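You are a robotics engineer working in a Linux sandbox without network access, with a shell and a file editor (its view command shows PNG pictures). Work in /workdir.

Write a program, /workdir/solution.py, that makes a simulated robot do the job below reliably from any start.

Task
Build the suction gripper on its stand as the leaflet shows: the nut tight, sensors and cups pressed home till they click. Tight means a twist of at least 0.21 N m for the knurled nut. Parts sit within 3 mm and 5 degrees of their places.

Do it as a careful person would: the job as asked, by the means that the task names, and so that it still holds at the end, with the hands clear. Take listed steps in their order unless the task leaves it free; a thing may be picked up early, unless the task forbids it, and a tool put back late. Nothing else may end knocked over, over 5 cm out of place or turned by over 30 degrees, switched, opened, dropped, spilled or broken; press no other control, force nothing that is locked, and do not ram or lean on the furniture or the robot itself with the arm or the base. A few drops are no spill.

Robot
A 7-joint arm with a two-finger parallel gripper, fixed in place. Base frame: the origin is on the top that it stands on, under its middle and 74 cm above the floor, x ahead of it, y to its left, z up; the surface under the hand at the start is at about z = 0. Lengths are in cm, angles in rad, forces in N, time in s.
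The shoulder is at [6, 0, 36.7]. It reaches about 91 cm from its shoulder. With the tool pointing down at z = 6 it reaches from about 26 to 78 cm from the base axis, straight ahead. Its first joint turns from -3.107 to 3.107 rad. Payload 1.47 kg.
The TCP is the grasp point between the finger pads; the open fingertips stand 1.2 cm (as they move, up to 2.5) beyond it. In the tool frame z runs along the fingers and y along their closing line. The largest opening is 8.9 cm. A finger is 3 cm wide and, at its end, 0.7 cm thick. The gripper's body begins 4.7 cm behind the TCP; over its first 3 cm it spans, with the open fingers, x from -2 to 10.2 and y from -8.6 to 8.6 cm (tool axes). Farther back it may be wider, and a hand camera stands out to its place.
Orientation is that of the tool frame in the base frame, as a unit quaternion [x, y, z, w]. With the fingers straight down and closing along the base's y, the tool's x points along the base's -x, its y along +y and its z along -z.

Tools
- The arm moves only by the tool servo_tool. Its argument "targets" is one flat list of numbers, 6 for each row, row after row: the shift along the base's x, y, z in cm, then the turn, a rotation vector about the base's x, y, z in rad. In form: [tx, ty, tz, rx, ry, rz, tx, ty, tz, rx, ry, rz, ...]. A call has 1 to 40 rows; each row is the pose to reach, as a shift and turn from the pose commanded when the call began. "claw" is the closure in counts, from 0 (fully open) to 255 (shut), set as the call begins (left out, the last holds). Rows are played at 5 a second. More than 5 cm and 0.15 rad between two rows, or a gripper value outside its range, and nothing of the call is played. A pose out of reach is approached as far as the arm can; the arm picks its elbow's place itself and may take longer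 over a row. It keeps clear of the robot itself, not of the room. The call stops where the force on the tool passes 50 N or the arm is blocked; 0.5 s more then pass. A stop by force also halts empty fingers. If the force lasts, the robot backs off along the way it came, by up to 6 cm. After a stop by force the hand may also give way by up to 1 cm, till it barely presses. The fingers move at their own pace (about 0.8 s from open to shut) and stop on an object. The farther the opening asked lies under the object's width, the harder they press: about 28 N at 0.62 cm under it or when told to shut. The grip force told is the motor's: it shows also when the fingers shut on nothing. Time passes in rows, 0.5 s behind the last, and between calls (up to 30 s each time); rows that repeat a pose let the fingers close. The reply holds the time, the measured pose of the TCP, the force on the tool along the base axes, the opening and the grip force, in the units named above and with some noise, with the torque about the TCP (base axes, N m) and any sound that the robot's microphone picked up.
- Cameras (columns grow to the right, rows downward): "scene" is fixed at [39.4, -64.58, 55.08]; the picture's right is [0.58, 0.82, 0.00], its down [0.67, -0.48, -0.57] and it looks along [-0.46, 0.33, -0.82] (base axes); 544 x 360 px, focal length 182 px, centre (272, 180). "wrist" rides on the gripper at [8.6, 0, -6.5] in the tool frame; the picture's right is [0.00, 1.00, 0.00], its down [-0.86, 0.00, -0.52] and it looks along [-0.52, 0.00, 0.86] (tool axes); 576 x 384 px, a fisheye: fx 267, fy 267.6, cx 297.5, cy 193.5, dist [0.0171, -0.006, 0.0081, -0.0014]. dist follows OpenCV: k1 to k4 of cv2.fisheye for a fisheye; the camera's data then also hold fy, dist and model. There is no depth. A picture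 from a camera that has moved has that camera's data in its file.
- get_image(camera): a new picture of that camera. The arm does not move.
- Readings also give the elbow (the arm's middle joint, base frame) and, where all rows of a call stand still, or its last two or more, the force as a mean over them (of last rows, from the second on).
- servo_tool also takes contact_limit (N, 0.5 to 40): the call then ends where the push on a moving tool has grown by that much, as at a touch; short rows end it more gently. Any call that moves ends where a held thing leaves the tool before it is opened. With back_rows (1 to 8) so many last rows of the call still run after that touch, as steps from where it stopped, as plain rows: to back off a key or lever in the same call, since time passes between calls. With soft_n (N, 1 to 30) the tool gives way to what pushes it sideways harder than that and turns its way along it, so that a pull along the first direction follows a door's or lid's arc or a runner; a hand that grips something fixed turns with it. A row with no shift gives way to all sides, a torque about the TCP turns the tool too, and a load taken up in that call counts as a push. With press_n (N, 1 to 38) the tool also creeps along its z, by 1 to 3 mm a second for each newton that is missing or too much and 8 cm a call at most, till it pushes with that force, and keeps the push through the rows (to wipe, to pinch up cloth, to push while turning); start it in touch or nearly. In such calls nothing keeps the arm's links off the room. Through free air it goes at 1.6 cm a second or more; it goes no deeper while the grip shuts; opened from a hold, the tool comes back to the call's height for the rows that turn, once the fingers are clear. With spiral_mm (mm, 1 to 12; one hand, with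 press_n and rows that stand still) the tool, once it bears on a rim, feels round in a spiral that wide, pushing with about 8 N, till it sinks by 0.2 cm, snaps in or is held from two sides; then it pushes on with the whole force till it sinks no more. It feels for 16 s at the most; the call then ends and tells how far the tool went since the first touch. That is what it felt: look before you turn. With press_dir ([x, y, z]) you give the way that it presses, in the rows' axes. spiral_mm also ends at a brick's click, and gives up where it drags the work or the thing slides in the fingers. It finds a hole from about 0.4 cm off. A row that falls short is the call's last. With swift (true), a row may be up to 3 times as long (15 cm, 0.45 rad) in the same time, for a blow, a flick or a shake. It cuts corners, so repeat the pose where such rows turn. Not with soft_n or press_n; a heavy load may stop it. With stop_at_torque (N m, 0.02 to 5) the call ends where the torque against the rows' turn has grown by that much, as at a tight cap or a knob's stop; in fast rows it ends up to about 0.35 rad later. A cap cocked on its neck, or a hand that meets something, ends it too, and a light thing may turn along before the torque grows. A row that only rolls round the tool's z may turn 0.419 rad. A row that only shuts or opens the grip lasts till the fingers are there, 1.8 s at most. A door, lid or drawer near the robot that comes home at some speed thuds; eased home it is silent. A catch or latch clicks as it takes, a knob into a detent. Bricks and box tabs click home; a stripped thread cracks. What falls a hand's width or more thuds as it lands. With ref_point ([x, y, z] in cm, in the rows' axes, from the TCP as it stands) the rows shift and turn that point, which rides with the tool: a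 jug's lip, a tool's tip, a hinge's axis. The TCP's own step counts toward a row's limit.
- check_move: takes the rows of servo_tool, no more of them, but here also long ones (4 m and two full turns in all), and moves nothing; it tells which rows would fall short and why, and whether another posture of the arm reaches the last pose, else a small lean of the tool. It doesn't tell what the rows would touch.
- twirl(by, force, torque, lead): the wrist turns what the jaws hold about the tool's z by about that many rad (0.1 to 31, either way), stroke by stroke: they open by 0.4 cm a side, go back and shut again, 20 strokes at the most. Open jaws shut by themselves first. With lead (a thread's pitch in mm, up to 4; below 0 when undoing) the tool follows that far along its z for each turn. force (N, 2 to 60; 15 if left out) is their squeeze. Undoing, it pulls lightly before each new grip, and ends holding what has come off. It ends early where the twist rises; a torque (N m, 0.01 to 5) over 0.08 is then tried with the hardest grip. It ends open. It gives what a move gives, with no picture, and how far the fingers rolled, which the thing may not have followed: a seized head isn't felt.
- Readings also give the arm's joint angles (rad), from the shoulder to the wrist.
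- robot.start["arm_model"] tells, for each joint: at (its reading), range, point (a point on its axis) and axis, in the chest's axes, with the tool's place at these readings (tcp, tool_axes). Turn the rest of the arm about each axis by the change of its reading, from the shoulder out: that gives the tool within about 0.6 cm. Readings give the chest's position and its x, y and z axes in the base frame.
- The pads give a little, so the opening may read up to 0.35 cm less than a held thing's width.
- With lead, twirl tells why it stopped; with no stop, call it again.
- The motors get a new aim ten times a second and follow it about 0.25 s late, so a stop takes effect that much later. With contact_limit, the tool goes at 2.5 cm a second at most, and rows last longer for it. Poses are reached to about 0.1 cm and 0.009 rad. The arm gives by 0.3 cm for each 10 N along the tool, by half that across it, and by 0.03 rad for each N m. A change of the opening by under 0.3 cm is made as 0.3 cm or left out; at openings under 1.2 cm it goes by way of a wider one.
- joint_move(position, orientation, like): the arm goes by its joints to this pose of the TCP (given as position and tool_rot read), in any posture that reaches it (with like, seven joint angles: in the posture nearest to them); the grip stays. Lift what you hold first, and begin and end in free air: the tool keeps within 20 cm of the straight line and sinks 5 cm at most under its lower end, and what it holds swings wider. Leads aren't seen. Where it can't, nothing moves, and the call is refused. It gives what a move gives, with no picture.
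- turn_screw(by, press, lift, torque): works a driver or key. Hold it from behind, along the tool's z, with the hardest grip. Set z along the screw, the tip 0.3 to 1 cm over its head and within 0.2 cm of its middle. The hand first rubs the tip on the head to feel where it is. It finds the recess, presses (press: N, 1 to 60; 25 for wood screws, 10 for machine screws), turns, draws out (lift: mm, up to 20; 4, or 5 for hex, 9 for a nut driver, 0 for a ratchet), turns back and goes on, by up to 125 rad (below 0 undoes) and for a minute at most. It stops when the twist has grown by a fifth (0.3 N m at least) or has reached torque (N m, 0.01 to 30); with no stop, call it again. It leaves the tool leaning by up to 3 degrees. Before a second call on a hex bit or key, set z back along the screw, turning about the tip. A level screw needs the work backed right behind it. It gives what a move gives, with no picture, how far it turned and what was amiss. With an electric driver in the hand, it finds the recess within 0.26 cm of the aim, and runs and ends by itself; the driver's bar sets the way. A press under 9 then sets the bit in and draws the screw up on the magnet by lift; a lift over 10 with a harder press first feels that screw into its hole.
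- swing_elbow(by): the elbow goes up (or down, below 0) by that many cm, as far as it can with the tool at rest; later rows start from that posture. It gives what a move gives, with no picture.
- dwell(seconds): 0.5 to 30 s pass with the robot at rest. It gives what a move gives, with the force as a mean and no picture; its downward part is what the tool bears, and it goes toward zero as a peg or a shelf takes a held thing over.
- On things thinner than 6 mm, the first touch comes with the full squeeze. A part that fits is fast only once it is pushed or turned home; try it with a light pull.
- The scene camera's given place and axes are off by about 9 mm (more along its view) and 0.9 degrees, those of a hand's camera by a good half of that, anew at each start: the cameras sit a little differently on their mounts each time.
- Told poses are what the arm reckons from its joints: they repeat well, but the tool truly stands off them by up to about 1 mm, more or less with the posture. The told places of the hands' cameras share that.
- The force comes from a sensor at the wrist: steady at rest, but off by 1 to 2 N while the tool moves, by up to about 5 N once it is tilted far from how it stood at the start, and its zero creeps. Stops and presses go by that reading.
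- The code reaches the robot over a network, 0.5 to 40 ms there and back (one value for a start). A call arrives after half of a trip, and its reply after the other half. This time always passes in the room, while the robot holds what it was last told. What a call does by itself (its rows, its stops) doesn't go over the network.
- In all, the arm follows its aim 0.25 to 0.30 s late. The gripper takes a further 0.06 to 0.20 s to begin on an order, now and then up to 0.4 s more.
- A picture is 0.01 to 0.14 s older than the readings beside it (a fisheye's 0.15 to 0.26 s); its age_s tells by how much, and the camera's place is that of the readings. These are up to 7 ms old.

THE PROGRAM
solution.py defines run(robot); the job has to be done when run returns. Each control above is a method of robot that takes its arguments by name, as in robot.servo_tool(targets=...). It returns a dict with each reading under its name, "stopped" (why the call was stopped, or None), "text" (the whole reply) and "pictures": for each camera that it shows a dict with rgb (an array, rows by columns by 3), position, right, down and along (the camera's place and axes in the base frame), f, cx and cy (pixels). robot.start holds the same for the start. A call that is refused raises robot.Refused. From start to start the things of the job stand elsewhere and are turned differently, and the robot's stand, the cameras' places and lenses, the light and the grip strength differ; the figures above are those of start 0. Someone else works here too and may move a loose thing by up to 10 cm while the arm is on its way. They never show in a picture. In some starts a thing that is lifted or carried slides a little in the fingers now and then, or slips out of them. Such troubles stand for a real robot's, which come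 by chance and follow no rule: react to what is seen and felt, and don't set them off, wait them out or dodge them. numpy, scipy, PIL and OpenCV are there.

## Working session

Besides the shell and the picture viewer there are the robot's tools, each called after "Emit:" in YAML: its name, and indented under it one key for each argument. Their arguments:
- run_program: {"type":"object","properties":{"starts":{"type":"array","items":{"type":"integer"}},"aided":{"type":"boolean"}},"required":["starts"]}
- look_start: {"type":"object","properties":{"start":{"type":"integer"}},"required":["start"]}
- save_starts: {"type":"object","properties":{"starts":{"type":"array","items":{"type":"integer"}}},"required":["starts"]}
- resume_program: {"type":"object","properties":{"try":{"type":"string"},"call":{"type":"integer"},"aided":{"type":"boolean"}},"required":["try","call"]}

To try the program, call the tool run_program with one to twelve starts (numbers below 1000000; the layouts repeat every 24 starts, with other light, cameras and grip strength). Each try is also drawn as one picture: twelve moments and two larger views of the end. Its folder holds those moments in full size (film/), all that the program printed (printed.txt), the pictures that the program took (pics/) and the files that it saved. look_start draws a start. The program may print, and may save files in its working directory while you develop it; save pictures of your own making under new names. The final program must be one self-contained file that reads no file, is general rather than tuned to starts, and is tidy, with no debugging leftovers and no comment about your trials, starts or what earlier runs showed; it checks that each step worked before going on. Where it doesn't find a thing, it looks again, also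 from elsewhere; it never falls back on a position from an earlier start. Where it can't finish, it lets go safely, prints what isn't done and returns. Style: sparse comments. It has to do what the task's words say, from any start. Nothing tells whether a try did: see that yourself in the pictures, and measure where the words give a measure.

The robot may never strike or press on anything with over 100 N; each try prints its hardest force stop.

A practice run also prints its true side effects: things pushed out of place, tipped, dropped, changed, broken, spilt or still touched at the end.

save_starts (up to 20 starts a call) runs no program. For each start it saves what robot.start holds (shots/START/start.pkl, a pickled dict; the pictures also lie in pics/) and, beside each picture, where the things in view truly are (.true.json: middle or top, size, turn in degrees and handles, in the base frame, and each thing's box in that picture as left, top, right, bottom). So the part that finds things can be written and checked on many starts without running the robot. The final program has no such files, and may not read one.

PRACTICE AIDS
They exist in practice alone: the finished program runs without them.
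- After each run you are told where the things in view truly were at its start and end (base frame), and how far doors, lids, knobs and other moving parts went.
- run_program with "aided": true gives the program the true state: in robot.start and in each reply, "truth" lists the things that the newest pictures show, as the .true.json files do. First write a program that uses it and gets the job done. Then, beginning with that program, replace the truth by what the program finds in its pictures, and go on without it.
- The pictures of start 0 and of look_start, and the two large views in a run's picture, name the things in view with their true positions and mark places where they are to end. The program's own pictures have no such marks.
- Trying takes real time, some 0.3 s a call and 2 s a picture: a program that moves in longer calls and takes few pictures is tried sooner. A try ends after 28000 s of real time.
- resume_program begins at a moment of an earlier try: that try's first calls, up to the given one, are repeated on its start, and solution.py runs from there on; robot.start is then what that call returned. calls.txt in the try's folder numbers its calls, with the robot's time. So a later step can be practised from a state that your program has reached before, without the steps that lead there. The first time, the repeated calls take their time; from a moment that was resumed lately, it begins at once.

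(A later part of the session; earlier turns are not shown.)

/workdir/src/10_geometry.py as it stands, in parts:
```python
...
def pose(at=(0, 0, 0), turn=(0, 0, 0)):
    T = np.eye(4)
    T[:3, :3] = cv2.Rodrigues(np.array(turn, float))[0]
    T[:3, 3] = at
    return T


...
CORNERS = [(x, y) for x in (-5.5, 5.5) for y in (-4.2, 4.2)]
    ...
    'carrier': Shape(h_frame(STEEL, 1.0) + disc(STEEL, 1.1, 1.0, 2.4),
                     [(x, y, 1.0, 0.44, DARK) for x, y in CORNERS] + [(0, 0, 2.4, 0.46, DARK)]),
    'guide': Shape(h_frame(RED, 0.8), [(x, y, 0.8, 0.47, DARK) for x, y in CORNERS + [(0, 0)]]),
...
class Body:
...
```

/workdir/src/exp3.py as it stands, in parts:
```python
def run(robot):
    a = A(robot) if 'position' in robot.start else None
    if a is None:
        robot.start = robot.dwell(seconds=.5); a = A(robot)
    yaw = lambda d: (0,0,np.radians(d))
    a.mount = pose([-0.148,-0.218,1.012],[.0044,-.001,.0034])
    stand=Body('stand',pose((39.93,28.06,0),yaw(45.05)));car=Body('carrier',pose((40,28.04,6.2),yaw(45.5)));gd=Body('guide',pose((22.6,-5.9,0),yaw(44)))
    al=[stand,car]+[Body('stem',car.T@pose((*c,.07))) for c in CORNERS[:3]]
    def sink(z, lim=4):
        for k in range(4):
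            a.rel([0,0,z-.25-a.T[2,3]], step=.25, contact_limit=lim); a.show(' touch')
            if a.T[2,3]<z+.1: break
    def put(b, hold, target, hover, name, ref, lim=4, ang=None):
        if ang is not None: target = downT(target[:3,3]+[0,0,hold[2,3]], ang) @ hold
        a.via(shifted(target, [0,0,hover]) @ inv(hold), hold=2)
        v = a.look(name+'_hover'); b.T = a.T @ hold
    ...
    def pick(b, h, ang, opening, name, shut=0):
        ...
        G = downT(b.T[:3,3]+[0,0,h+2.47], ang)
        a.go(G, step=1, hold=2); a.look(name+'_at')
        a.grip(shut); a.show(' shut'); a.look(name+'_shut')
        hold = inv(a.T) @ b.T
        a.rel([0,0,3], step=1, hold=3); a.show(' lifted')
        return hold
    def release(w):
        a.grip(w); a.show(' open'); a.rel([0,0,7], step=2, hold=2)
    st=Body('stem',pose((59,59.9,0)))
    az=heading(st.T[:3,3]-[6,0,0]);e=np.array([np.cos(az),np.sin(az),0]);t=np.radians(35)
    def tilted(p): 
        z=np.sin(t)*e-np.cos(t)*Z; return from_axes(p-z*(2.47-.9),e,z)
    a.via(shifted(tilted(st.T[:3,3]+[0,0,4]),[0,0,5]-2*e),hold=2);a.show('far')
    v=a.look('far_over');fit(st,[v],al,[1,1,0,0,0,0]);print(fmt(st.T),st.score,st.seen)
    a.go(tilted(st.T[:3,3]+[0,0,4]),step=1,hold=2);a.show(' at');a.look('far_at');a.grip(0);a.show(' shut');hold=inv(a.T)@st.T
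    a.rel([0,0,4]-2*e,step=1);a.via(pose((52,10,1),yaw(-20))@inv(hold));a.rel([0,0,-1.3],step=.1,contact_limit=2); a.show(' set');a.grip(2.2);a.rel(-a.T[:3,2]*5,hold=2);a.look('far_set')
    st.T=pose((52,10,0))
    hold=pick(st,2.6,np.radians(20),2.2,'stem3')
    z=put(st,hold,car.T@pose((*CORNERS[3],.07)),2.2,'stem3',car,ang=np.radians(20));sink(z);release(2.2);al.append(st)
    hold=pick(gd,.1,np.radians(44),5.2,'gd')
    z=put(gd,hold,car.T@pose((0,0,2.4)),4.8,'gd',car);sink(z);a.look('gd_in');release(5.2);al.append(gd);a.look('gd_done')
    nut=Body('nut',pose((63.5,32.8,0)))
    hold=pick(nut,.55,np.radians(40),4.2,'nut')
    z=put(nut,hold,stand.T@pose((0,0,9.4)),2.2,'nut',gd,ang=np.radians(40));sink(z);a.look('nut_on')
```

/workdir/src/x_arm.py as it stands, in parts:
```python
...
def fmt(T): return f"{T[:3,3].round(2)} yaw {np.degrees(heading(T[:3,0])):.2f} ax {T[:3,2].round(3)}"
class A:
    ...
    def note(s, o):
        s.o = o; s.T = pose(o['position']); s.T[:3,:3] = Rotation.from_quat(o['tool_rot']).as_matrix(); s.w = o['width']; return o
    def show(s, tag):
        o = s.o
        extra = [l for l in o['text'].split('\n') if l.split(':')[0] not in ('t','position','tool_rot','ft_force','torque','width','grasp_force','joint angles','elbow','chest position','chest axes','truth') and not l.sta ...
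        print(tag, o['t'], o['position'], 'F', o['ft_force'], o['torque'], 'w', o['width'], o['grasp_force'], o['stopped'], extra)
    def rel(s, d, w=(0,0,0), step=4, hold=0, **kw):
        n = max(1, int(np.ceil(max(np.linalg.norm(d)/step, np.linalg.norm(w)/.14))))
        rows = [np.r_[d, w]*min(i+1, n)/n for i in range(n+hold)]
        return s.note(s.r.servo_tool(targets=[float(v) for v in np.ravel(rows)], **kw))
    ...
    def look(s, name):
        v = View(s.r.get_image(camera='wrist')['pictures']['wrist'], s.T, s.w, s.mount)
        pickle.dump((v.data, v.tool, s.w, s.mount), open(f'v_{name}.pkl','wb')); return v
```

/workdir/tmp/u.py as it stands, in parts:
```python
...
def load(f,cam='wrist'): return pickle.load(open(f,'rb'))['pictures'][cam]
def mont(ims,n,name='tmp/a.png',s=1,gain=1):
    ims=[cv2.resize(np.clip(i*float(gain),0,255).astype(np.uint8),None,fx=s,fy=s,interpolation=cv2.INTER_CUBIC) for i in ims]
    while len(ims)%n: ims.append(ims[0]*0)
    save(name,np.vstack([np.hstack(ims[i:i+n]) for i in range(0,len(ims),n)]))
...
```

```bash
cd /workdir; cut -c1-190 runs/012_start7/printed.txt; tail -2 runs/012_start7/calls.txt; cat > tmp/t.py <<'EOF'
from dev import *
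ims=[]
for n in ['far_over','far_at','gd_hover','gd_done','nut_hover','nut_on']:
    d,T,w,m=pickle.load(open(f'/workdir/runs/012_start7/v_{n}.pkl','rb'));ims.append(d['rgb'])
mont(ims,3,gain=1.2)
EOF
python3 tmp/t.py
```

```text
far 116.1 [57.12, 57.68, 10.28] F [-0.7, -0.2, -0.4] [0.04, -0.1, -0.02] w 2.17 0.0 None ['mean force: [-0.68, -0.05, -0.85]']
[58.97 60.06  0.  ] yaw 0.00 ax [0. 0. 1.] 0.9606084374601236 66
 at 118.3 [58.37, 59.34, 5.23] F [-0.5, -0.2, -0.6] [0.06, -0.09, -0.01] w 2.17 0.0 None ['mean force: [-0.5, 0.24, -0.45]']
 shut 119.4 [58.38, 59.34, 5.32] F [-0.6, -0.2, -0.3] [0.02, -0.11, -0.04] w 0.8 28.2 None ['mean force: [-0.58, -0.17, -0.32]']
 set 129.6 [51.23, 9.49, 5.34] F [-0.5, -0.6, 0.1] [0.07, -0.08, 0.03] w 0.8 28.0 stopped in row 11: the force on the tool changed by as much as was asked; the commanded pose now lies on the
stem3 [52.01  9.96  0.  ] yaw 0.00 ax [0. 0. 1.] 0.789677760498065 82
 shut 139.7 [52.01, 9.92, 5.1] F [0.1, -0.4, 0.0] [0.05, 0.01, 0.0] w 0.8 28.1 None ['mean force: [0.0, -0.25, 0.08]']
 lifted 141.5 [52.01, 9.88, 8.07] F [-0.1, -0.2, -0.3] [0.03, -0.01, 0.0] w 0.8 27.8 None ['mean force: [-0.13, -0.2, -0.17]']
 ref [40.   28.07  6.19] yaw 45.92 ax [0. 0. 1.] 0.9230970791417079 95 was [40.   28.04  6.2 ] yaw 45.50 ax [0. 0. 1.]
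 held [-0.01 -0.1   5.1 ] yaw 19.92 ax [ 0.004  0.003 -1.   ] 0.8920733761974659 13 was [-0.01 -0.05  5.1 ] yaw 19.92 ax [ 0.004  0.003 -1.   ]
 expect z 11.364218773874018
 touch 149.1 [40.85, 34.95, 12.19] F [-0.1, -0.9, 1.8] [-0.01, -0.04, 0.0] w 0.8 28.2 stopped in row 9: the force on the tool changed by as much as was asked; the commanded pose now lies on 
 touch 150.2 [40.82, 34.98, 12.18] F [0.0, -1.0, 1.8] [-0.03, -0.01, 0.0] w 0.8 28.3 stopped in row 3: the force on the tool changed by as much as was asked; the commanded pose now lies on t
 touch 151.2 [40.82, 34.91, 12.09] F [0.0, -0.8, -0.3] [-0.04, 0.0, 0.0] w 0.8 28.1 stopped in row 3: the force on the tool changed by as much as was asked; the commanded pose now lies on th
 touch 152.8 [40.83, 34.9, 11.39] F [0.2, -0.8, 0.4] [-0.03, -0.05, 0.0] w 0.8 28.1 stopped in row 4: the force on the tool changed by as much as was asked; the commanded pose now lies on th
 open 153.9 [40.75, 34.99, 11.4] F [0.1, 0.1, -0.1] [-0.01, 0.02, 0.0] w 2.17 0.0 None ['mean force: [0.05, -0.17, 0.13]']
gd [22.58 -5.92  0.  ] yaw 44.00 ax [0. 0. 1.] 0.9130179961877876 162
 shut 167.5 [22.57, -5.9, 2.59] F [-0.2, -0.9, 0.1] [0.08, -0.02, -0.01] w 3.59 27.7 None ['mean force: [0.26, -0.55, 0.39]']
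 lifted 169.2 [22.62, -5.88, 5.57] F [0.0, -0.2, -1.8] [0.03, 0.01, 0.01] w 3.59 28.0 None ['mean force: [0.05, -0.03, -1.63]']
 ref [39.93 28.03  6.19] yaw 45.83 ax [0. 0. 1.] 0.7853085500496497 45 was [40.   28.07  6.19] yaw 45.92 ax [0. 0. 1.]
 held [ 0.03 -0.03  2.56] yaw -0.11 ax [-0.001 -0.    -1.   ] 0.7922993814953191 102 was [-0.01  0.03  2.59] yaw 0.31 ax [ 0.  0. -1.]
 expect z 11.20420397320933
 touch 179.8 [39.93, 28.02, 11.21] F [0.1, -0.3, -1.7] [-0.01, 0.0, 0.01] w 3.59 28.2 stopped in row 21: the force on the tool changed by as much as was asked; the commanded pose now lies on
 open 180.7 [39.93, 28.03, 11.21] F [-0.1, 0.0, 0.0] [0.0, -0.01, 0.01] w 5.17 0.0 None ['mean force: [-0.03, -0.12, -0.4]']
nut [63.48 32.91  0.  ] yaw 0.00 ax [0. 0. 1.] 0.7462710996693265 64
 shut 190.9 [63.51, 32.93, 3.06] F [0.2, -0.4, 0.2] [-0.01, -0.03, 0.0] w 2.75 27.8 None ['mean force: [0.06, -0.42, 0.04]']
 lifted 192.6 [63.45, 32.92, 6.04] F [0.1, 0.0, -0.6] [0.01, 0.02, 0.0] w 2.75 28.2 None ['mean force: [0.03, -0.03, -0.6]']
 ref [39.88 28.05  8.59] yaw 45.87 ax [0. 0. 1.] 0.7384425994312637 93 was [39.93 28.03  8.59] yaw 45.83 ax [0. 0. 1.]
 held [-0.   -0.06  3.06] yaw 39.77 ax [-0.004  0.    -1.   ] 0.994491366164671 27 was [-0.03 -0.01  3.06] yaw 39.77 ax [-0.004  0.001 -1.   ]
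 expect z 12.462559949233125
 touch 200.0 [39.97, 28.09, 13.78] F [0.4, -0.8, -0.1] [0.01, 0.01, 0.0] w 2.75 28.1 stopped in row 6: the force on the tool changed by as much as was asked; the commanded pose now lies on t
 touch 201.1 [39.99, 28.07, 13.76] F [-0.1, -0.7, 0.5] [0.02, -0.01, 0.0] w 2.75 27.6 stopped in row 3: the force on the tool changed by as much as was asked; the commanded pose now lies on 
 touch 202.1 [39.99, 28.06, 13.74] F [0.2, -0.5, 0.2] [-0.01, 0.02, 0.0] w 2.75 27.9 stopped in row 3: the force on the tool changed by as much as was asked; the commanded pose now lies on t
 touch 203.1 [39.99, 28.06, 13.74] F [0.2, -0.5, 0.4] [-0.01, 0.03, 0.0] w 2.75 28.1 stopped in row 2: the force on the tool changed by as much as was asked; the commanded pose now lies on t
169 203.1 s servo_tool
170 203.1 s get_image
```

View /workdir/tmp/a.png

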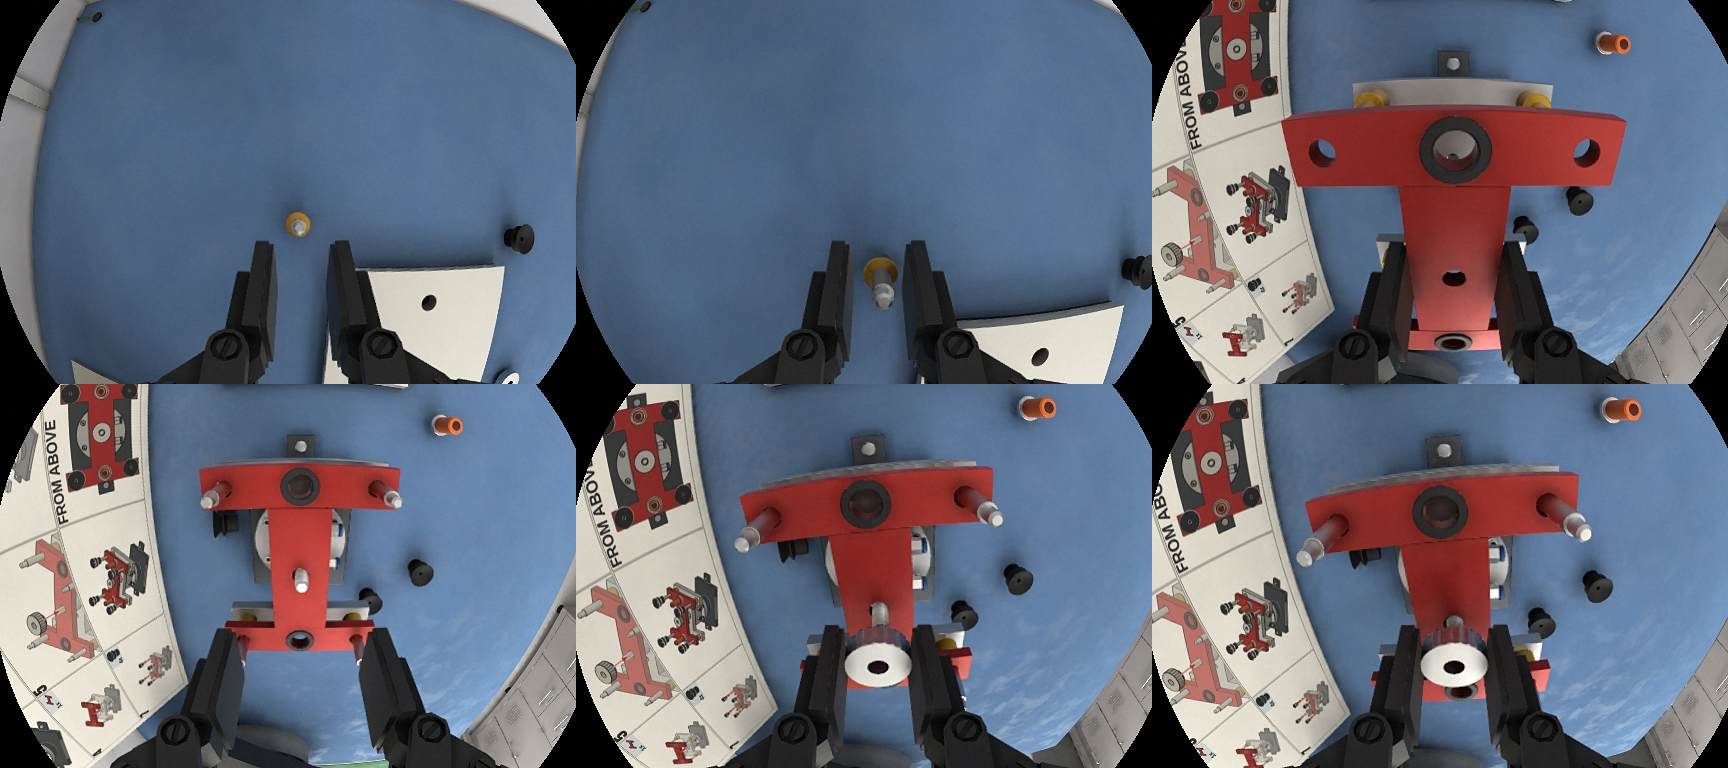

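```bash
cd /workdir; cat > src/exp4.py <<'EOF'
def run(robot):
    a = A(robot)
    a.mount = pose([-0.148,-0.218,1.012],[.0044,-.001,.0034])
    def tr(): 
        o=robot.get_image(camera='wrist'); print([(t['centre'],t['yaw'],t['tilt']) for t in o['truth'] if 'nut' in t['name']])
    tr()
    for k in range(8):
        a.note(robot.twirl(by=6.28, lead=1.25, torque=0.3)); a.show('twirl'); print(a.o['joint angles'], fmt(a.T)); tr(); a.look(f'tw{k}')
EOF
cat src/10_geometry.py src/20_vision.py src/x_arm.py src/exp4.py > solution.py
```

```text
(no output)
```

Emit:
resume_program:
  try: "012_start7"
  call: 169
  aided: true

```text
start 7: the program ran to its end; ended at 410 s after 25 calls; force stops 0; side effects: none; picture: runs/013_start7/film.png
truly, at the start (base frame, cm): carrier frame middle [31.2, 9.8, 1.2], turned 57.0 degrees; guide frame middle [22.6, -6.0, 0.5], turned 44.0 degrees; cup stem middle [55.0, 19.8, 3.2], turned 66.0 degrees; cup stem middle [41.4, 36.1, 3.2], turned -37.0 degrees; cup stem middle [59.0, 59.9, 3.2], turned -33.0 degrees; cup stem middle [70.9, 24.0, 3.2], turned 116.0 degrees; suction cup middle [45.7, 16.2, 1.1], turned -155.0 degrees; suction cup middle [39.7, 17.2, 1.1], turned -159.0 degrees; suction cup middle [35.6, 33.1, 1.1], turned -145.0 degrees; suction cup middle [72.3, 45.6, 1.1], turned 95.0 degrees; board sensor middle [29.8, 21.9, 2.0], turned -46.0 degrees; board sensor middle [55.6, 26.8, 2.0], turned 93.0 degrees; knurled nut middle [63.5, 32.8, 0.8], turned 99.0 degrees; parts holder middle [56.9, 43.5, 0.8], turned 45.0 degrees
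truly, at the end (base frame, cm): carrier frame middle [40.0, 28.0, 7.4], turned 46.0 degrees; guide frame middle [39.9, 28.0, 9.1], turned 46.0 degrees; cup stem middle [33.1, 27.0, 9.4], turned 113.0 degrees; cup stem middle [39.1, 21.1, 9.4], turned 9.0 degrees; cup stem middle [40.8, 34.9, 9.4], turned -53.0 degrees; cup stem middle [46.8, 29.0, 9.4], turned 167.0 degrees; suction cup middle [35.6, 33.1, 1.1], turned -145.0 degrees; suction cup middle [72.3, 45.6, 1.1], turned 95.0 degrees; board sensor middle [55.6, 26.8, 2.0], turned 93.0 degrees; knurled nut middle [39.9, 27.9, 10.1], turned -53.0 degrees; leaflet middle [20.9, 43.4, 13.3], turned 40.0 degrees; parts holder middle [56.9, 43.5, 0.8], turned 45.0 degrees
']
[2.541, -0.902, -1.81, 2.269, -1.138, 0.997, 0.757] [39.97 27.93 13.46] yaw 39.88 ax [ 0.001  0.003 -1.   ]
[([39.9, 27.9, 10.8], 111.0, 0)]
twirl 259.5 [40.04, 28.01, 13.27] F [0.1, -0.1, -0.2] [0.01, 0.03, 0.0] w 4.08 0.0 None ['mean force: [0.09, 0.04, -0.19]', 'fingers rolled: 6.283', 'strokes: 4']
[2.566, -0.843, -1.85, 2.274, -1.101, 0.937, 0.745] [40.04 28.01 13.27] yaw 39.73 ax [ 0.009  0.003 -1.   ]
[([39.9, 27.9, 10.7], 111.0, 0)]
twirl 287.5 [39.92, 27.96, 13.13] F [0.3, -0.1, 0.1] [0.02, 0.05, 0.01] w 4.08 0.1 None ['mean force: [0.2, -0.22, -0.08]', 'fingers rolled: 6.283', 'strokes: 4']
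[2.574, -0.82, -1.864, 2.281, -1.091, 0.92, 0.747] [39.92 27.96 13.13] yaw 39.63 ax [ 0.013  0.    -1.   ]
[([39.9, 27.9, 10.6], 112.0, 0)]
twirl 315.6 [39.98, 28.02, 13.01] F [0.2, 0.0, -0.3] [0.0, 0.03, 0.01] w 4.08 0.2 None ['mean force: [0.37, -0.16, -0.12]', 'fingers rolled: 6.283', 'strokes: 4']
[2.578, -0.834, -1.862, 2.276, -1.107, 0.93, 0.757] [39.98 28.02 13.01] yaw 39.63 ax [ 0.016 -0.003 -1.   ]
[([39.9, 27.9, 10.4], 112.0, 0)]
twirl 343.6 [40.01, 27.99, 12.91] F [0.2, 0.0, -0.2] [-0.02, 0.04, -0.01] w 4.08 0.1 None ['mean force: [0.12, -0.01, -0.17]', 'fingers rolled: 6.283', 'strokes: 4']
[2.576, -0.841, -1.861, 2.278, -1.119, 0.932, 0.764] [40.01 27.99 12.91] yaw 39.63 ax [ 0.02  -0.001 -1.   ]
[([39.9, 27.9, 10.3], 112.0, 0)]
twirl 371.9 [39.94, 28.01, 12.76] F [0.0, -0.1, -0.1] [0.01, 0.01, 0.0] w 4.08 0.1 None ['mean force: [0.2, -0.04, -0.17]', 'fingers rolled: 6.283', 'strokes: 4']
[2.587, -0.833, -1.869, 2.279, -1.122, 0.927, 0.77] [39.94 28.01 12.76] yaw 39.78 ax [ 0.024 -0.008 -1.   ]
[([39.9, 27.9, 10.2], 112.0, 0)]
twirl 398.1 [39.91, 27.94, 12.66] F [0.1, 0.0, -0.4] [0.0, 0.02, 0.01] w 4.12 0.1 the twist at the wrist rose to the torque asked for ['mean force: [-0.04, 0.01, -0.26]', 'fingers rolled: 3.089', 'strokes: 4', 'stopped: the twist at the wrist rose to the torque asked for']
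[2.55, -0.939, -1.815, 2.269, -1.196, 1.018, -0.058] [39.91 27.94 12.66] yaw 88.86 ax [ 0.018 -0.007 -1.   ]
[([39.9, 27.9, 10.1], -53.0, 0)]
twirl 409.8 [39.92, 27.97, 12.64] F [0.2, -0.1, -0.2] [0.0, 0.04, 0.0] w 4.05 0.0 the twist at the wrist rose to the torque asked for ['mean force: [0.02, -0.01, -0.17]', 'fingers rolled: 0.017', 'strokes: 2', 'stopped: the twist at the wrist rose to the torque asked for']
[2.555, -0.932, -1.822, 2.265, -1.187, 1.012, -0.012] [39.92 27.97 12.64] yaw 86.02 ax [ 0.015 -0.008 -1.   ]
[([39.9, 27.9, 10.1], -53.0, 0)]
```

```bash
cd /workdir; head -5 runs/013_start7/printed.txt | cut -c1-400; tail -3 runs/013_start7/calls.txt
```

```text
[([39.9, 28.0, 11.4], 100.0, 0)]
twirl 231.2 [39.97, 27.93, 13.46] F [0.0, 0.2, -0.1] [-0.04, 0.01, 0.01] w 4.2 0.0 None ['mean force: [-0.09, 0.07, -0.2]', 'fingers rolled: 6.283', 'strokes: 4']
[2.541, -0.902, -1.81, 2.269, -1.138, 0.997, 0.757] [39.97 27.93 13.46] yaw 39.88 ax [ 0.001  0.003 -1.   ]
[([39.9, 27.9, 10.8], 111.0, 0)]
twirl 259.5 [40.04, 28.01, 13.27] F [0.1, -0.1, -0.2] [0.01, 0.03, 0.0] w 4.08 0.0 None ['mean force: [0.09, 0.04, -0.19]', 'fingers rolled: 6.283', 'strokes: 4']
192 409.8 s twirl
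193 409.8 s get_image
194 409.8 s get_image
```

```bash
cd /workdir; python3 - <<'EOF'
s=open('src/exp3.py').read()
head=s[:s.index("    st=Body('stem',pose((59,59.9,0)))")]
head=head.replace("CORNERS[:3]]","CORNERS]").replace("gd=Body('guide',pose((22.6,-5.9,0),yaw(44)))","gd=Body('guide',pose((39.9,28.02,8.6),yaw(45.8)))")
body='''    al.append(gd)
    a.rel([0,0,8]); print(a.o['joint angles'],a.o['elbow'])
    a.note(robot.swing_elbow(by=30)); a.show('swing'); print(a.o['joint angles'],a.o['elbow'])
    def tr(n):
        o=robot.get_image(camera='wrist'); print('   truth',[(t['centre'],t['tilt']) for t in o['truth'] if n in t['name'] and t['centre'][2]>5])
    se=Body('sensor',pose((55.6,26.8,0)))
    hold=pick(se,1.7,np.radians(45),2.8,'sens')
    z=put(se,hold,gd.T@pose((5.5,0,-.1)),2.2,'sens',gd,ang=np.radians(45))
    a.rel([0,0,z-.25-a.T[2,3]], step=.25, contact_limit=3); a.show(' touch');tr('sensor')
    for k in range(10):
        a.rel([0,0,-.2-max(0,a.o['ft_force'][2])*0],hold=2); a.show(' push')
        if a.o['ft_force'][2]>25: break
    tr('sensor');a.look('sens_in');release(2.8);a.look('sens_done');tr('sensor');al.append(se); print(a.o['joint angles'],a.o['elbow'])
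    for k,(p,c,shut,h) in enumerate([((45.7,16.2),CORNERS[2],0,.2),((39.7,17.2),CORNERS[0],1.7,.2)]):
        cu=Body('cup',pose((*p,0)))
        hold=pick(cu,h,np.radians(45),4.0,f'cup{k}',shut)
        z=put(cu,hold,car.T@pose((*c,5.55)),2.0,f'cup{k}',gd,ang=np.radians(45))
        a.rel([0,0,z-.25-a.T[2,3]], step=.25, contact_limit=3); a.show(' touch');tr('cup')
        if k==0:
          for j in range(10):
            a.rel([0,0,-.2],hold=2); a.show(' push')
            if a.o['ft_force'][2]>25: break
        else:
            a.rel([0,0,0],hold=3,press_n=25,spiral_mm=3);a.show(' spiral')
        tr('cup');a.look(f'cup{k}_in');release(4);a.look(f'cup{k}_done');tr('cup');al.append(cu); print(a.o['joint angles'],a.o['elbow'])
'''
open('src/exp5.py','w').write(head+body)
EOF
cat src/10_geometry.py src/20_vision.py src/x_arm.py src/exp5.py > solution.py
```

```text
(no output)
```

Emit:
resume_program:
  try: "013_start7"
  call: 192
  aided: true

```text
start 7: the program ran to its end; ended at 512 s after 86 calls; force stops 2, the hardest at 72 N; side effects: none; picture: runs/014_start7/film.png
truly, at the start (base frame, cm): carrier frame middle [31.2, 9.8, 1.2], turned 57.0 degrees; guide frame middle [22.6, -6.0, 0.5], turned 44.0 degrees; cup stem middle [55.0, 19.8, 3.2], turned 66.0 degrees; cup stem middle [41.4, 36.1, 3.2], turned -37.0 degrees; cup stem middle [59.0, 59.9, 3.2], turned -33.0 degrees; cup stem middle [70.9, 24.0, 3.2], turned 116.0 degrees; suction cup middle [45.7, 16.2, 1.1], turned -155.0 degrees; suction cup middle [39.7, 17.2, 1.1], turned -159.0 degrees; suction cup middle [35.6, 33.1, 1.1], turned -145.0 degrees; suction cup middle [72.3, 45.6, 1.1], turned 95.0 degrees; board sensor middle [29.8, 21.9, 2.0], turned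 -46.0 degrees; board sensor middle [55.6, 26.8, 2.0], turned 93.0 degrees; knurled nut middle [63.5, 32.8, 0.8], turned 99.0 degrees; parts holder middle [56.9, 43.5, 0.8], turned 45.0 degrees
truly, at the end (base frame, cm): carrier frame middle [40.0, 28.0, 7.4], turned 46.0 degrees; guide frame middle [39.9, 28.0, 9.1], turned 46.0 degrees; cup stem middle [33.1, 27.0, 9.4], turned 113.0 degrees; cup stem middle [39.1, 21.1, 9.4], turned 11.0 degrees; cup stem middle [40.8, 34.9, 9.4], turned -53.0 degrees; suction cup middle [46.8, 29.0, 12.9], turned -155.0 degrees; suction cup middle [39.7, 17.2, 1.1], turned -159.0 degrees; suction cup middle [35.6, 33.1, 1.1], turned -145.0 degrees; suction cup middle [72.3, 45.6, 1.1], turned 95.0 degrees; board sensor middle [29.8, 21.9, 2.0], turned -46.0 degrees; board sensor middle [43.7, 31.9, 10.4], turned 94.0 degrees; knurled nut middle [39.9, 27.9, 10.1], turned -53.0 degrees; leaflet middle [20.9, 43.4, 13.3], turned 40.0 degrees; parts holder middle [56.9, 43.5, 0.8], turned 45.0 degrees
5.22]']
 push 465.0 [46.95, 29.16, 14.5] F [-3.7, -4.2, 18.1] [-0.05, 0.01, 0.01] w 2.56 27.9 None ['mean force: [-3.55, -4.07, 17.66]', 'heard: snap']
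 push 466.1 [46.96, 29.18, 14.5] F [-5.2, -5.9, 22.6] [-0.05, 0.01, 0.01] w 2.56 27.7 None ['mean force: [-5.03, -5.83, 22.47]']
 push 467.2 [46.97, 29.2, 14.49] F [-6.6, -7.8, 27.2] [-0.05, 0.05, 0.01] w 2.56 27.8 None ['mean force: [-6.64, -7.73, 27.12]']
   truth [([33.1, 27.0, 9.4], 0), ([39.1, 21.1, 9.4], 0), ([40.8, 34.9, 9.4], 0), ([46.8, 29.0, 9.4], 1), ([46.9, 29.1, 12.9], 2)]
 open 469.3 [46.89, 29.09, 14.5] F [0.1, -0.1, -0.1] [0.0, 0.03, 0.01] w 3.95 0.1 None ['mean force: [-0.08, -0.16, -0.01]']
   truth [([33.1, 27.0, 9.4], 0), ([39.1, 21.1, 9.4], 0), ([40.8, 34.9, 9.4], 0), ([46.8, 29.0, 9.4], 0), ([46.8, 29.0, 12.9], 0)]
[2.656, -0.674, -1.904, 2.037, -0.775, 1.009, 0.363] [25.68, -4.81, 58.5]
cup1 [39.7  17.32  0.  ] yaw 0.00 ax [0. 0. 1.] 0.9647132092699617 93
 shut 477.8 [40.26, 17.03, 7.98] F [0.0, 0.0, 0.0] [0.0, 0.01, 0.01] w 1.73 0.0 None ['mean force: [0.45, -0.85, 1.29]', 'stops so far: 2, the hardest at 72 N']
 lifted 479.6 [40.19, 17.05, 10.97] F [0.1, 0.1, 0.0] [-0.02, 0.02, 0.01] w 1.73 0.0 None ['mean force: [-0.12, -0.11, 0.02]', 'stops so far: 2, the hardest at 72 N']
 ref [39.86 28.09  8.62] yaw 45.88 ax [0. 0. 1.] 0.8699141373870788 112 was [39.88 28.07  8.62] yaw 45.75 ax [0. 0. 1.]
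 held [-0.22 -0.42  7.98] yaw 45.29 ax [ 0.023 -0.019 -1.   ] 0.013238366499889775 92 was [-0.37 -0.45  7.98] yaw 45.29 ax [ 0.023 -0.019 -1.   ]
 expect z 19.728365255549576
 touch 486.1 [39.17, 21.26, 19.49] F [-0.1, -0.1, 0.0] [0.0, -0.01, 0.01] w 1.73 0.0 None ['stops so far: 2, the hardest at 72 N']
   truth [([33.1, 27.0, 9.4], 0), ([39.1, 21.1, 9.4], 0), ([40.8, 34.9, 9.4], 0), ([46.8, 29.0, 12.9], 0)]
 spiral 507.8 [38.92, 21.43, 11.91] F [3.0, -2.3, 8.2] [-0.14, -0.03, 0.01] w 1.77 0.3 None ['mean force: [-0.12, -0.54, 6.15]', 'the tool went since the first touch: [-0.23, 0.18, -0.01]', 'stops so far: 2, the hardest at 72 N']
   truth [([33.1, 27.0, 9.4], 0), ([39.1, 21.1, 9.4], 0), ([40.8, 34.9, 9.4], 0), ([46.8, 29.0, 9.4], 0), ([46.8, 29.0, 12.9], 0)]
 open 509.8 [38.93, 21.38, 11.93] F [0.1, 0.0, -0.1] [0.0, 0.02, 0.01] w 4.01 0.1 None ['mean force: [0.21, 0.0, 0.08]', 'stops so far: 2, the hardest at 72 N']
   truth [([33.1, 27.0, 9.4], 0), ([39.1, 21.1, 9.4], 0), ([40.8, 34.9, 9.4], 0), ([46.8, 29.0, 12.9], 0)]
[2.131, -0.485, -1.56, 2.471, -0.7, 0.812, 0.304] [17.7, -8.8, 62.6]
```

```bash
cd /workdir; sed 's/stopped in row \([0-9]*\): the force on the tool changed by as much as was asked; the commanded pose now lies on the row.s line, as far along as the tool got/STOP\1/g' runs/014_start7/printed.txt | cut -c1-420
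```

```text
[2.423, -0.852, -1.587, 2.255, -1.0, 1.136, -0.099] [26.1, -10.59, 55.9]
swing 412.2 [39.96, 27.93, 20.63] F [0.2, 0.0, -0.2] [0.01, 0.03, 0.0] w 4.05 0.0 None ['out of reach, approached as far as the arm can: row 1']
[2.794, -0.157, -2.094, 2.325, -0.225, 0.744, -0.641] [14.3, 1.8, 65.2]
sens [55.64 26.83  0.  ] yaw 0.00 ax [0. 0. 1.] 0.7682236899908284 72
 shut 419.7 [55.68, 26.79, 4.2] F [0.2, -0.2, -0.2] [0.01, 0.03, 0.0] w 1.41 27.8 None ['mean force: [0.09, -0.11, -0.06]']
 lifted 421.5 [55.63, 26.79, 7.17] F [0.2, -0.1, -0.6] [0.01, 0.04, 0.01] w 1.41 28.0 None ['mean force: [0.1, -0.01, -0.35]']
 ref [39.89 28.08  8.61] yaw 45.87 ax [0. 0. 1.] 0.8951218787292952 56 was [39.9  28.02  8.6 ] yaw 45.80 ax [0. 0. 1.]
 held [ 0.   -0.06  4.2 ] yaw 44.82 ax [ 0.  0. -1.] 0.0 0 was [ 0.   -0.06  4.2 ] yaw 44.82 ax [ 0.  0. -1.]
 expect z 12.710324099013063
 touch 428.6 [43.7, 31.98, 13.61] F [0.0, -0.4, 0.4] [0.0, -0.02, 0.01] w 1.41 27.8 STOP7 ["STOP7"]
   truth [([43.7, 32.0, 11.4], 0)]
 push 429.7 [43.72, 31.97, 13.59] F [-1.0, -2.0, 4.6] [-0.07, 0.03, 0.01] w 1.41 28.0 None ['mean force: [-0.81, -1.93, 4.46]']
 push 430.9 [43.72, 31.97, 13.59] F [-2.3, -3.7, 9.6] [-0.11, 0.11, 0.02] w 1.41 27.9 None ['mean force: [-2.23, -3.61, 9.24]']
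 push 432.0 [43.73, 31.97, 13.59] F [-3.6, -5.7, 14.2] [-0.15, 0.18, 0.03] w 1.41 28.7 None ['mean force: [-3.54, -5.39, 13.75]']
 push 433.1 [43.73, 31.97, 13.58] F [-4.6, -6.7, 17.0] [-0.15, 0.15, 0.02] w 1.41 27.8 None ['mean force: [-4.38, -6.54, 16.63]']
 push 434.3 [43.74, 31.96, 12.75] F [-1.0, -3.0, 4.9] [-0.13, 0.05, 0.01] w 1.41 28.2 None ['mean force: [-3.1, -5.2, 12.96]']
 push 435.4 [43.74, 31.97, 12.74] F [-1.7, -3.6, 8.3] [-0.09, 0.12, 0.01] w 1.41 28.5 None ['mean force: [-1.81, -3.34, 8.31]']
 push 436.5 [43.74, 31.97, 12.74] F [-3.1, -4.8, 12.9] [-0.22, 0.14, 0.01] w 1.41 28.2 None ['mean force: [-3.14, -5.05, 12.9]']
 push 437.6 [43.75, 31.98, 12.73] F [-4.5, -6.9, 17.4] [-0.22, 0.18, 0.01] w 1.41 27.7 None ['mean force: [-4.49, -6.85, 17.54]']
 push 438.8 [43.74, 31.94, 12.65] F [-5.7, -8.8, 20.6] [-0.28, 0.2, 0.02] w 1.41 27.9 None ['mean force: [-5.57, -8.71, 20.73]', 'heard: snap']
 push 439.9 [43.73, 31.94, 12.65] F [-5.6, -10.4, 24.7] [-0.32, 0.23, 0.01] w 1.41 28.0 None ['mean force: [-5.79, -10.74, 24.85]']
   truth [([43.7, 31.9, 10.4], 0)]
 open 441.3 [43.72, 31.94, 12.64] F [-0.1, 0.1, 0.1] [-0.02, 0.01, 0.01] w 2.83 0.0 None ['mean force: [0.07, -0.11, 0.38]']
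   truth [([43.7, 31.9, 10.4], 0)]
[2.74, -0.693, -1.922, 2.068, -0.803, 0.976, 0.464] [26.41, -3.3, 58.1]
cup0 [45.77 16.28  0.  ] yaw 0.00 ax [0. 0. 1.] 0.9513241681567384 94
 shut 450.2 [45.82, 16.25, 2.7] F [0.2, -0.2, 0.5] [0.0, 0.0, 0.0] w 2.17 27.8 None ['mean force: [0.19, -0.25, 0.21]']
 lifted 452.0 [45.79, 16.29, 5.64] F [-0.1, 0.0, -0.1] [-0.01, 0.0, 0.01] w 2.17 28.0 None ['mean force: [-0.08, -0.07, -0.14]']
 ref [39.88 28.07  8.62] yaw 45.75 ax [0. 0. 1.] 0.7680697259694977 98 was [39.89 28.08  8.61] yaw 45.87 ax [0. 0. 1.]
 held [-0.07 -0.03  2.7 ] yaw 45.03 ax [ 0.  0. -1.] 0.7632569956641541 44 was [-0.02 -0.06  2.7 ] yaw 45.03 ax [ 0.  0. -1.]
 expect z 14.481366879962371
 touch 459.3 [46.86, 29.05, 14.64] F [-0.1, 0.0, 0.3] [0.0, -0.05, 0.01] w 2.56 28.6 STOP10 ["STOP10"]
   truth [([33.1, 27.0, 9.4], 0), ([39.1, 21.1, 9.4], 0), ([40.8, 34.9, 9.4], 0), ([46.8, 29.0, 9.4], 0), ([46.8, 29.0, 13.0], 0)]
 push 460.4 [46.88, 29.09, 14.63] F [-0.8, -0.8, 3.8] [-0.01, -0.01, 0.01] w 2.56 27.9 None ['mean force: [-0.66, -0.78, 3.85]']
 push 461.6 [46.89, 29.1, 14.62] F [-1.0, -1.2, 7.7] [-0.03, 0.03, 0.01] w 2.56 27.8 None ['mean force: [-1.08, -1.26, 7.63]']
 push 462.7 [46.95, 29.13, 14.6] F [-2.0, -2.5, 11.8] [-0.04, 0.05, 0.01] w 2.56 28.5 None ['mean force: [-2.09, -2.36, 11.63]']
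 push 463.8 [46.97, 29.15, 14.58] F [-2.4, -2.8, 16.0] [-0.1, 0.03, 0.01] w 2.56 28.3 None ['mean force: [-2.3, -2.69, 15.22]']
 push 465.0 [46.95, 29.16, 14.5] F [-3.7, -4.2, 18.1] [-0.05, 0.01, 0.01] w 2.56 27.9 None ['mean force: [-3.55, -4.07, 17.66]', 'heard: snap']
 push 466.1 [46.96, 29.18, 14.5] F [-5.2, -5.9, 22.6] [-0.05, 0.01, 0.01] w 2.56 27.7 None ['mean force: [-5.03, -5.83, 22.47]']
 push 467.2 [46.97, 29.2, 14.49] F [-6.6, -7.8, 27.2] [-0.05, 0.05, 0.01] w 2.56 27.8 None ['mean force: [-6.64, -7.73, 27.12]']
   truth [([33.1, 27.0, 9.4], 0), ([39.1, 21.1, 9.4], 0), ([40.8, 34.9, 9.4], 0), ([46.8, 29.0, 9.4], 1), ([46.9, 29.1, 12.9], 2)]
 open 469.3 [46.89, 29.09, 14.5] F [0.1, -0.1, -0.1] [0.0, 0.03, 0.01] w 3.95 0.1 None ['mean force: [-0.08, -0.16, -0.01]']
   truth [([33.1, 27.0, 9.4], 0), ([39.1, 21.1, 9.4], 0), ([40.8, 34.9, 9.4], 0), ([46.8, 29.0, 9.4], 0), ([46.8, 29.0, 12.9], 0)]
[2.656, -0.674, -1.904, 2.037, -0.775, 1.009, 0.363] [25.68, -4.81, 58.5]
cup1 [39.7  17.32  0.  ] yaw 0.00 ax [0. 0. 1.] 0.9647132092699617 93
 shut 477.8 [40.26, 17.03, 7.98] F [0.0, 0.0, 0.0] [0.0, 0.01, 0.01] w 1.73 0.0 None ['mean force: [0.45, -0.85, 1.29]', 'stops so far: 2, the hardest at 72 N']
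 lifted 479.6 [40.19, 17.05, 10.97] F [0.1, 0.1, 0.0] [-0.02, 0.02, 0.01] w 1.73 0.0 None ['mean force: [-0.12, -0.11, 0.02]', 'stops so far: 2, the hardest at 72 N']
 ref [39.86 28.09  8.62] yaw 45.88 ax [0. 0. 1.] 0.8699141373870788 112 was [39.88 28.07  8.62] yaw 45.75 ax [0. 0. 1.]
 held [-0.22 -0.42  7.98] yaw 45.29 ax [ 0.023 -0.019 -1.   ] 0.013238366499889775 92 was [-0.37 -0.45  7.98] yaw 45.29 ax [ 0.023 -0.019 -1.   ]
 expect z 19.728365255549576
 touch 486.1 [39.17, 21.26, 19.49] F [-0.1, -0.1, 0.0] [0.0, -0.01, 0.01] w 1.73 0.0 None ['stops so far: 2, the hardest at 72 N']
   truth [([33.1, 27.0, 9.4], 0), ([39.1, 21.1, 9.4], 0), ([40.8, 34.9, 9.4], 0), ([46.8, 29.0, 12.9], 0)]
 spiral 507.8 [38.92, 21.43, 11.91] F [3.0, -2.3, 8.2] [-0.14, -0.03, 0.01] w 1.77 0.3 None ['mean force: [-0.12, -0.54, 6.15]', 'the tool went since the first touch: [-0.23, 0.18, -0.01]', 'stops so far: 2, the hardest at 72 N']
   truth [([33.1, 27.0, 9.4], 0), ([39.1, 21.1, 9.4], 0), ([40.8, 34.9, 9.4], 0), ([46.8, 29.0, 9.4], 0), ([46.8, 29.0, 12.9], 0)]
 open 509.8 [38.93, 21.38, 11.93] F [0.1, 0.0, -0.1] [0.0, 0.02, 0.01] w 4.01 0.1 None ['mean force: [0.21, 0.0, 0.08]', 'stops so far: 2, the hardest at 72 N']
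   truth [([33.1, 27.0, 9.4], 0), ([39.1, 21.1, 9.4], 0), ([40.8, 34.9, 9.4], 0), ([46.8, 29.0, 12.9], 0)]
[2.131, -0.485, -1.56, 2.471, -0.7, 0.812, 0.304] [17.7, -8.8, 62.6]
```

```bash
cd /workdir; python3 - <<'EOF'
import pickle,json,numpy as np,glob
for s in range(24):
    d=pickle.load(open(f'shots/{s}/start.pkl','rb'))
    th={}
    for f in glob.glob(f'shots/{s}/pics/*.true.json'):
        j=json.load(open(f)); j=j if isinstance(j,list) else j['things']
        for t in j: th.setdefault(t['name'],t)
    h=th.get('parts holder'); 
    c=None
    if h:
        y=np.radians(h['yaw']); 
    print(s,d['position'],d['joint angles'],d['elbow'],h and (h['centre'][:2],h['yaw']), th.get('leaflet',{}).get('centre'))
print(json.dumps(d['arm_model']))
print(d.keys())
EOF
```

```text
0 [8.73, -45.37, 31.02] [-1.541, -0.031, 0.03, 2.128, 0.002, 1.045, 1.628] [6.31, -4.29, 66.19] ([30.7, -55.1], -88.0) None
1 [46.22, 3.42, 35.12] [1.539, -0.792, -1.129, 2.168, -0.71, 1.426, -2.456] [10.1, -19.4, 58.89] ([66.7, 18.2], 3.0) None
2 [41.76, 33.34, 34.56] [0.628, 0.052, 0.126, 1.927, -0.007, 1.162, -2.386] [11.1, 4.5, 65.69] ([64.2, 27.1], 0.0) [38.0, 52.4, 13.3]
3 [38.41, 37.08, 35.89] [0.759, 0.058, 0.096, 1.88, -0.005, 1.204, -2.283] [10.72, 5.12, 65.72] ([56.0, 30.5], 0.0) [33.0, 57.4, 13.3]
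4 [46.01, -5.46, 35.0] [-1.663, -0.901, 1.138, 2.155, 0.794, 1.501, 2.337] [12.78, 21.01, 56.59] None None
5 [23.24, 28.52, 37.74] [0.899, -0.497, 0.106, 2.36, 0.054, 1.278, -2.164] [-0.3, -6.99, 64.91] None [39.1, 50.7, 13.3]
6 [46.04, 5.02, 36.88] [1.578, -0.784, -1.101, 2.129, -0.686, 1.464, -2.428] [10.78, -18.99, 59.1] ([61.0, 25.5], 0.0) None
7 [47.78, 12.58, 30.01] [1.915, -0.803, -1.346, 2.15, -0.81, 1.323, -2.227] [17.69, -17.4, 57.9] ([56.9, 43.5], 45.0) None
8 [36.29, 5.36, 38.29] [1.269, -0.913, -0.752, 2.37, -0.572, 1.536, -2.37] [3.2, -21.0, 57.7] None None
9 [10.86, 43.89, 32.43] [1.361, -0.089, 0.096, 2.149, 0.009, 1.08, -1.689] [5.99, 2.7, 66.41] None [34.2, 52.5, 13.3]
10 [32.35, -23.85, 31.47] [-0.82, -0.375, 0.077, 2.449, 0.033, 1.068, 2.379] [2.31, 4.63, 65.89] None None
11 [41.41, -32.23, 34.44] [-0.712, 0.019, -0.026, 1.967, 0.0, 1.154, 2.402] [10.29, -3.88, 65.89] ([59.4, -17.4], -45.0) None
12 [28.88, -39.84, 36.61] [-1.087, -0.056, 0.037, 1.991, 0.002, 1.208, 2.089] [7.8, -3.11, 66.32] ([25.5, -56.0], -90.0) [52.4, -33.0, 13.3]
13 [25.36, 42.82, 38.45] [1.058, -0.03, 0.087, 1.908, 0.003, 1.262, -1.997] [7.7, 4.0, 66.12] None [36.6, 48.1, 13.3]
14 [37.66, 10.8, 38.48] [1.173, -0.653, -0.651, 2.32, -0.384, 1.384, -2.438] [3.31, -14.58, 62.5] None [54.4, 4.7, 13.3]
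15 [29.83, 33.62, 29.76] [0.848, -0.157, 0.101, 2.299, 0.019, 0.998, -2.203] [6.02, 0.81, 66.5] ([51.0, 30.5], 0.0) [28.5, 57.6, 13.3]
16 [37.4, 31.86, 29.31] [0.686, -0.037, 0.105, 2.185, 0.005, 0.991, -2.353] [8.89, 3.1, 66.17] ([61.0, 20.5], 0.0) [36.0, 46.6, 13.3]
17 [31.69, -29.04, 33.51] [-0.939, -0.279, 0.084, 2.304, 0.026, 1.115, 2.272] [4.59, 2.69, 66.29] None None
18 [11.76, -47.27, 35.07] [-1.426, 0.009, -0.024, 1.962, 0.0, 1.171, 1.691] [6.69, -5.39, 66.02] ([30.5, -61.0], -90.0) None
19 [36.12, 25.67, 38.47] [0.719, -0.279, -0.012, 2.162, -0.003, 1.257, -2.435] [3.8, -2.0, 66.31] ([56.0, 25.5], 0.0) [36.1, 53.0, 13.3]
20 [37.7, 12.48, 37.57] [1.199, -0.616, -0.654, 2.328, -0.37, 1.342, -2.414] [4.08, -13.8, 62.99] None None
21 [44.08, 2.13, 35.11] [1.433, -0.831, -1.052, 2.238, -0.707, 1.44, -2.468] [7.81, -20.3, 58.4] None None
22 [9.95, 43.72, 29.54] [1.342, -0.066, 0.136, 2.21, 0.01, 0.997, -1.669] [6.0, 3.3, 66.3] None [32.5, 53.1, 13.3]
23 [30.97, 24.94, 29.18] [0.712, -0.356, 0.07, 2.503, 0.028, 0.995, -2.379] [1.67, -3.21, 65.97] None [43.0, 57.4, 13.3]
{"at": [0.71244, -0.35657, 0.06929, 2.50193, 0.02845, 0.99466, -2.37819], "range": [[-3.05433, 3.05433], [-2.02458, 2.05949], [-3.05433, 3.05433], [-0.05236, 3.15905], [-3.05433, 3.05433], [-1.65806, 3.10669], [-3.05433, 3.05433]], "point": [[6.0, 0.0, 0.0], [6.0, 0.0, 0.0], [-1.74, -6.68, 27.46], [1.74, -3.2, 29.29], [25.43, 19.7, 17.16], [25.43, 19.7, 17.16], [30.94, 24.95, 7.46]], "axis": [[0.0, 0.0, 1.0], [-0.6537, 0.7568, 0.0], [-0.2641, -0.2281, 0.9371], [-0.7012, 0.7126, -0.0242], [0.6072, 0.5791, -0.544], [-0.6903, 0.7236, -0.0003], [0.0009, 0.0005, -1.0]], "slides": [false, false, false, false, false, false, false], "tcp": [30.95, 24.96, -7.52], "tool_axes": [[-1.0, 0.0015, -0.0009], [0.0015,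 1.0, 0.0005], [0.0009, 0.0005, -1.0]]}
dict_keys(['stopped', 'text', 't', 'position', 'tool_rot', 'ft_force', 'torque', 'width', 'grasp_force', 'joint angles', 'elbow', 'chest position', 'chest axes', 'pictures', 'arm_model'])
```

```bash
cd /workdir; cat > tmp/truth.py <<'EOF'
import pickle,json,numpy as np,glob
KIND={'carrier frame':'carrier','guide frame':'guide','cup stem':'stem','suction cup':'cup','board sensor':'sensor','knurled nut':'nut','parts holder':'holder','leaflet':'leaflet'}
def things(s):
    out=[]
    for f in sorted(glob.glob(f'/workdir/shots/{s}/pics/*.true.json')):
        j=json.load(open(f)); j=j if isinstance(j,list) else j['things']
        for t in j:
            if not any(o['name']==t['name'] and o['centre']==t['centre'] for o in out): out.append(t)
    return out
EOF
python3 - <<'EOF'
import sys; sys.path.insert(0,'/workdir/tmp')
from truth import *
for s in range(24):
    th=things(s); h=[t for t in th if t['name']=='parts holder']
    names={t['name'] for t in th}-set(KIND)
    if not h: print(s,'no holder',len(th),names); continue
    h=h[0]; y=np.radians(h['yaw']); R=np.array([[np.cos(y),np.sin(y)],[-np.sin(y),np.cos(y)]])
    f=lambda p: R@(np.array(p[:2])-h['centre'][:2])+(23,-1)
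    print(s,len(th),names,'base',f([0,0]).round(),' '.join(f"{KIND.get(t['name'],'?')[:3]}({f(t['centre'])[0]:.0f},{f(t['centre'])[1]:.0f})" for t in th if t is not h))
EOF
```

```text
0 14 set() base [-33. -30.] car(-15,3) gui(-32,1) ste(5,-8) ste(-2,11) ste(22,-21) ste(25,21) cup(4,7) cup(12,11) cup(32,-1) cup(23,12) sen(33,-16) sen(8,5) nut(19,-2)
1 13 set() base [-45. -16.] car(-18,10) gui(-15,-8) ste(-8,8) ste(26,-16) ste(14,13) cup(9,-2) cup(4,10) cup(42,-5) cup(28,-10) sen(-2,12) sen(22,13) nut(2,-5)
2 15 set() base [-41. -28.] car(-22,-7) gui(-39,0) ste(32,16) ste(-19,6) ste(6,-7) ste(22,-19) cup(-5,6) cup(17,-15) cup(12,11) cup(24,-0) sen(29,-20) sen(-3,11) nut(5,-14) lea(-3,24)
3 15 set() base [-33. -32.] car(-14,-10) gui(-26,8) ste(2,7) ste(21,11) ste(1,13) ste(6,-11) cup(35,-12) cup(1,-16) cup(8,-4) cup(16,13) sen(-11,4) sen(7,13) nut(28,13) lea(0,26)
4 no holder 12 set()
5 no holder 14 set()
6 14 set() base [-38. -26.] car(-18,-10) gui(-36,1) ste(8,8) ste(7,-17) ste(31,-18) ste(40,3) cup(25,-16) cup(16,-12) cup(5,-4) cup(4,-9) sen(20,18) sen(7,2) nut(28,-4)
7 14 set() base [-48.   8.] car(-19,-7) gui(-36,-12) ste(5,-16) ste(7,5) ste(36,9) ste(19,-25) cup(-4,-12) cup(-8,-7) cup(1,7) cup(35,-10) sen(-11,3) sen(10,-12) nut(20,-13)
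8 no holder 13 set()
9 no holder 14 set()
10 no holder 13 set()
11 13 set() base [-31. -31.] car(-21,4) gui(-38,7) ste(-17,-8) ste(-2,11) ste(10,12) ste(24,-17) cup(13,9) cup(6,-12) cup(28,3) cup(31,10) sen(-8,12) nut(19,-10)
12 15 set() base [-33. -26.] car(-19,6) gui(-39,-3) ste(-2,-9) ste(10,-8) ste(36,18) ste(25,14) cup(5,-7) cup(38,-9) cup(40,-2) cup(5,1) sen(3,12) sen(27,-27) nut(12,-13) lea(0,26)
13 no holder 14 set()
14 no holder 14 set()
15 15 set() base [-28. -32.] car(-18,7) gui(-36,6) ste(22,-26) ste(6,-20) ste(-10,-12) ste(-5,-7) cup(-10,0) cup(25,11) cup(32,5) cup(8,-7) sen(19,-17) sen(29,-15) nut(35,-5) lea(0,26)
16 15 set() base [-38. -22.] car(-18,3) gui(-36,12) ste(-3,-14) ste(16,10) ste(11,-9) ste(37,14) cup(5,10) cup(22,-16) cup(31,-14) cup(37,-12) sen(24,16) sen(14,-18) nut(3,-8) lea(-2,25)
17 no holder 13 set()
18 14 set() base [-38. -31.] car(-19,-1) gui(-40,-0) ste(-4,-17) ste(14,-21) ste(7,-11) ste(-1,11) cup(5,6) cup(19,-12) cup(14,-8) cup(11,-2) sen(11,12) sen(27,12) nut(40,-8)
19 15 set() base [-33. -26.] car(-6,-17) gui(-35,2) ste(9,-6) ste(11,-19) ste(31,13) ste(21,-17) cup(40,-5) cup(9,13) cup(26,8) cup(27,-10) sen(4,-6) sen(-11,3) nut(31,-1) lea(3,26)
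20 no holder 13 set()
21 no holder 13 set()
22 no holder 14 set()
23 no holder 14 set()
```

```bash
cd /workdir; head -3 runs/011_start7/calls.txt; python3 - <<'EOF'
import sys; sys.path.insert(0,'/workdir/tmp')
from dev import *
ims=[]
for s in range(12,24):
    d=pickle.load(open(f'shots/{s}/start.pkl','rb'))
    ims.append(cv2.resize(d['pictures']['wrist']['rgb'],None,fx=.7,fy=.7,interpolation=cv2.INTER_AREA))
mont(ims,4,gain=1.1)
EOF
```

```text
1 3.4 s joint_move
2 4.1 s servo_tool
3 6.6 s servo_tool
```

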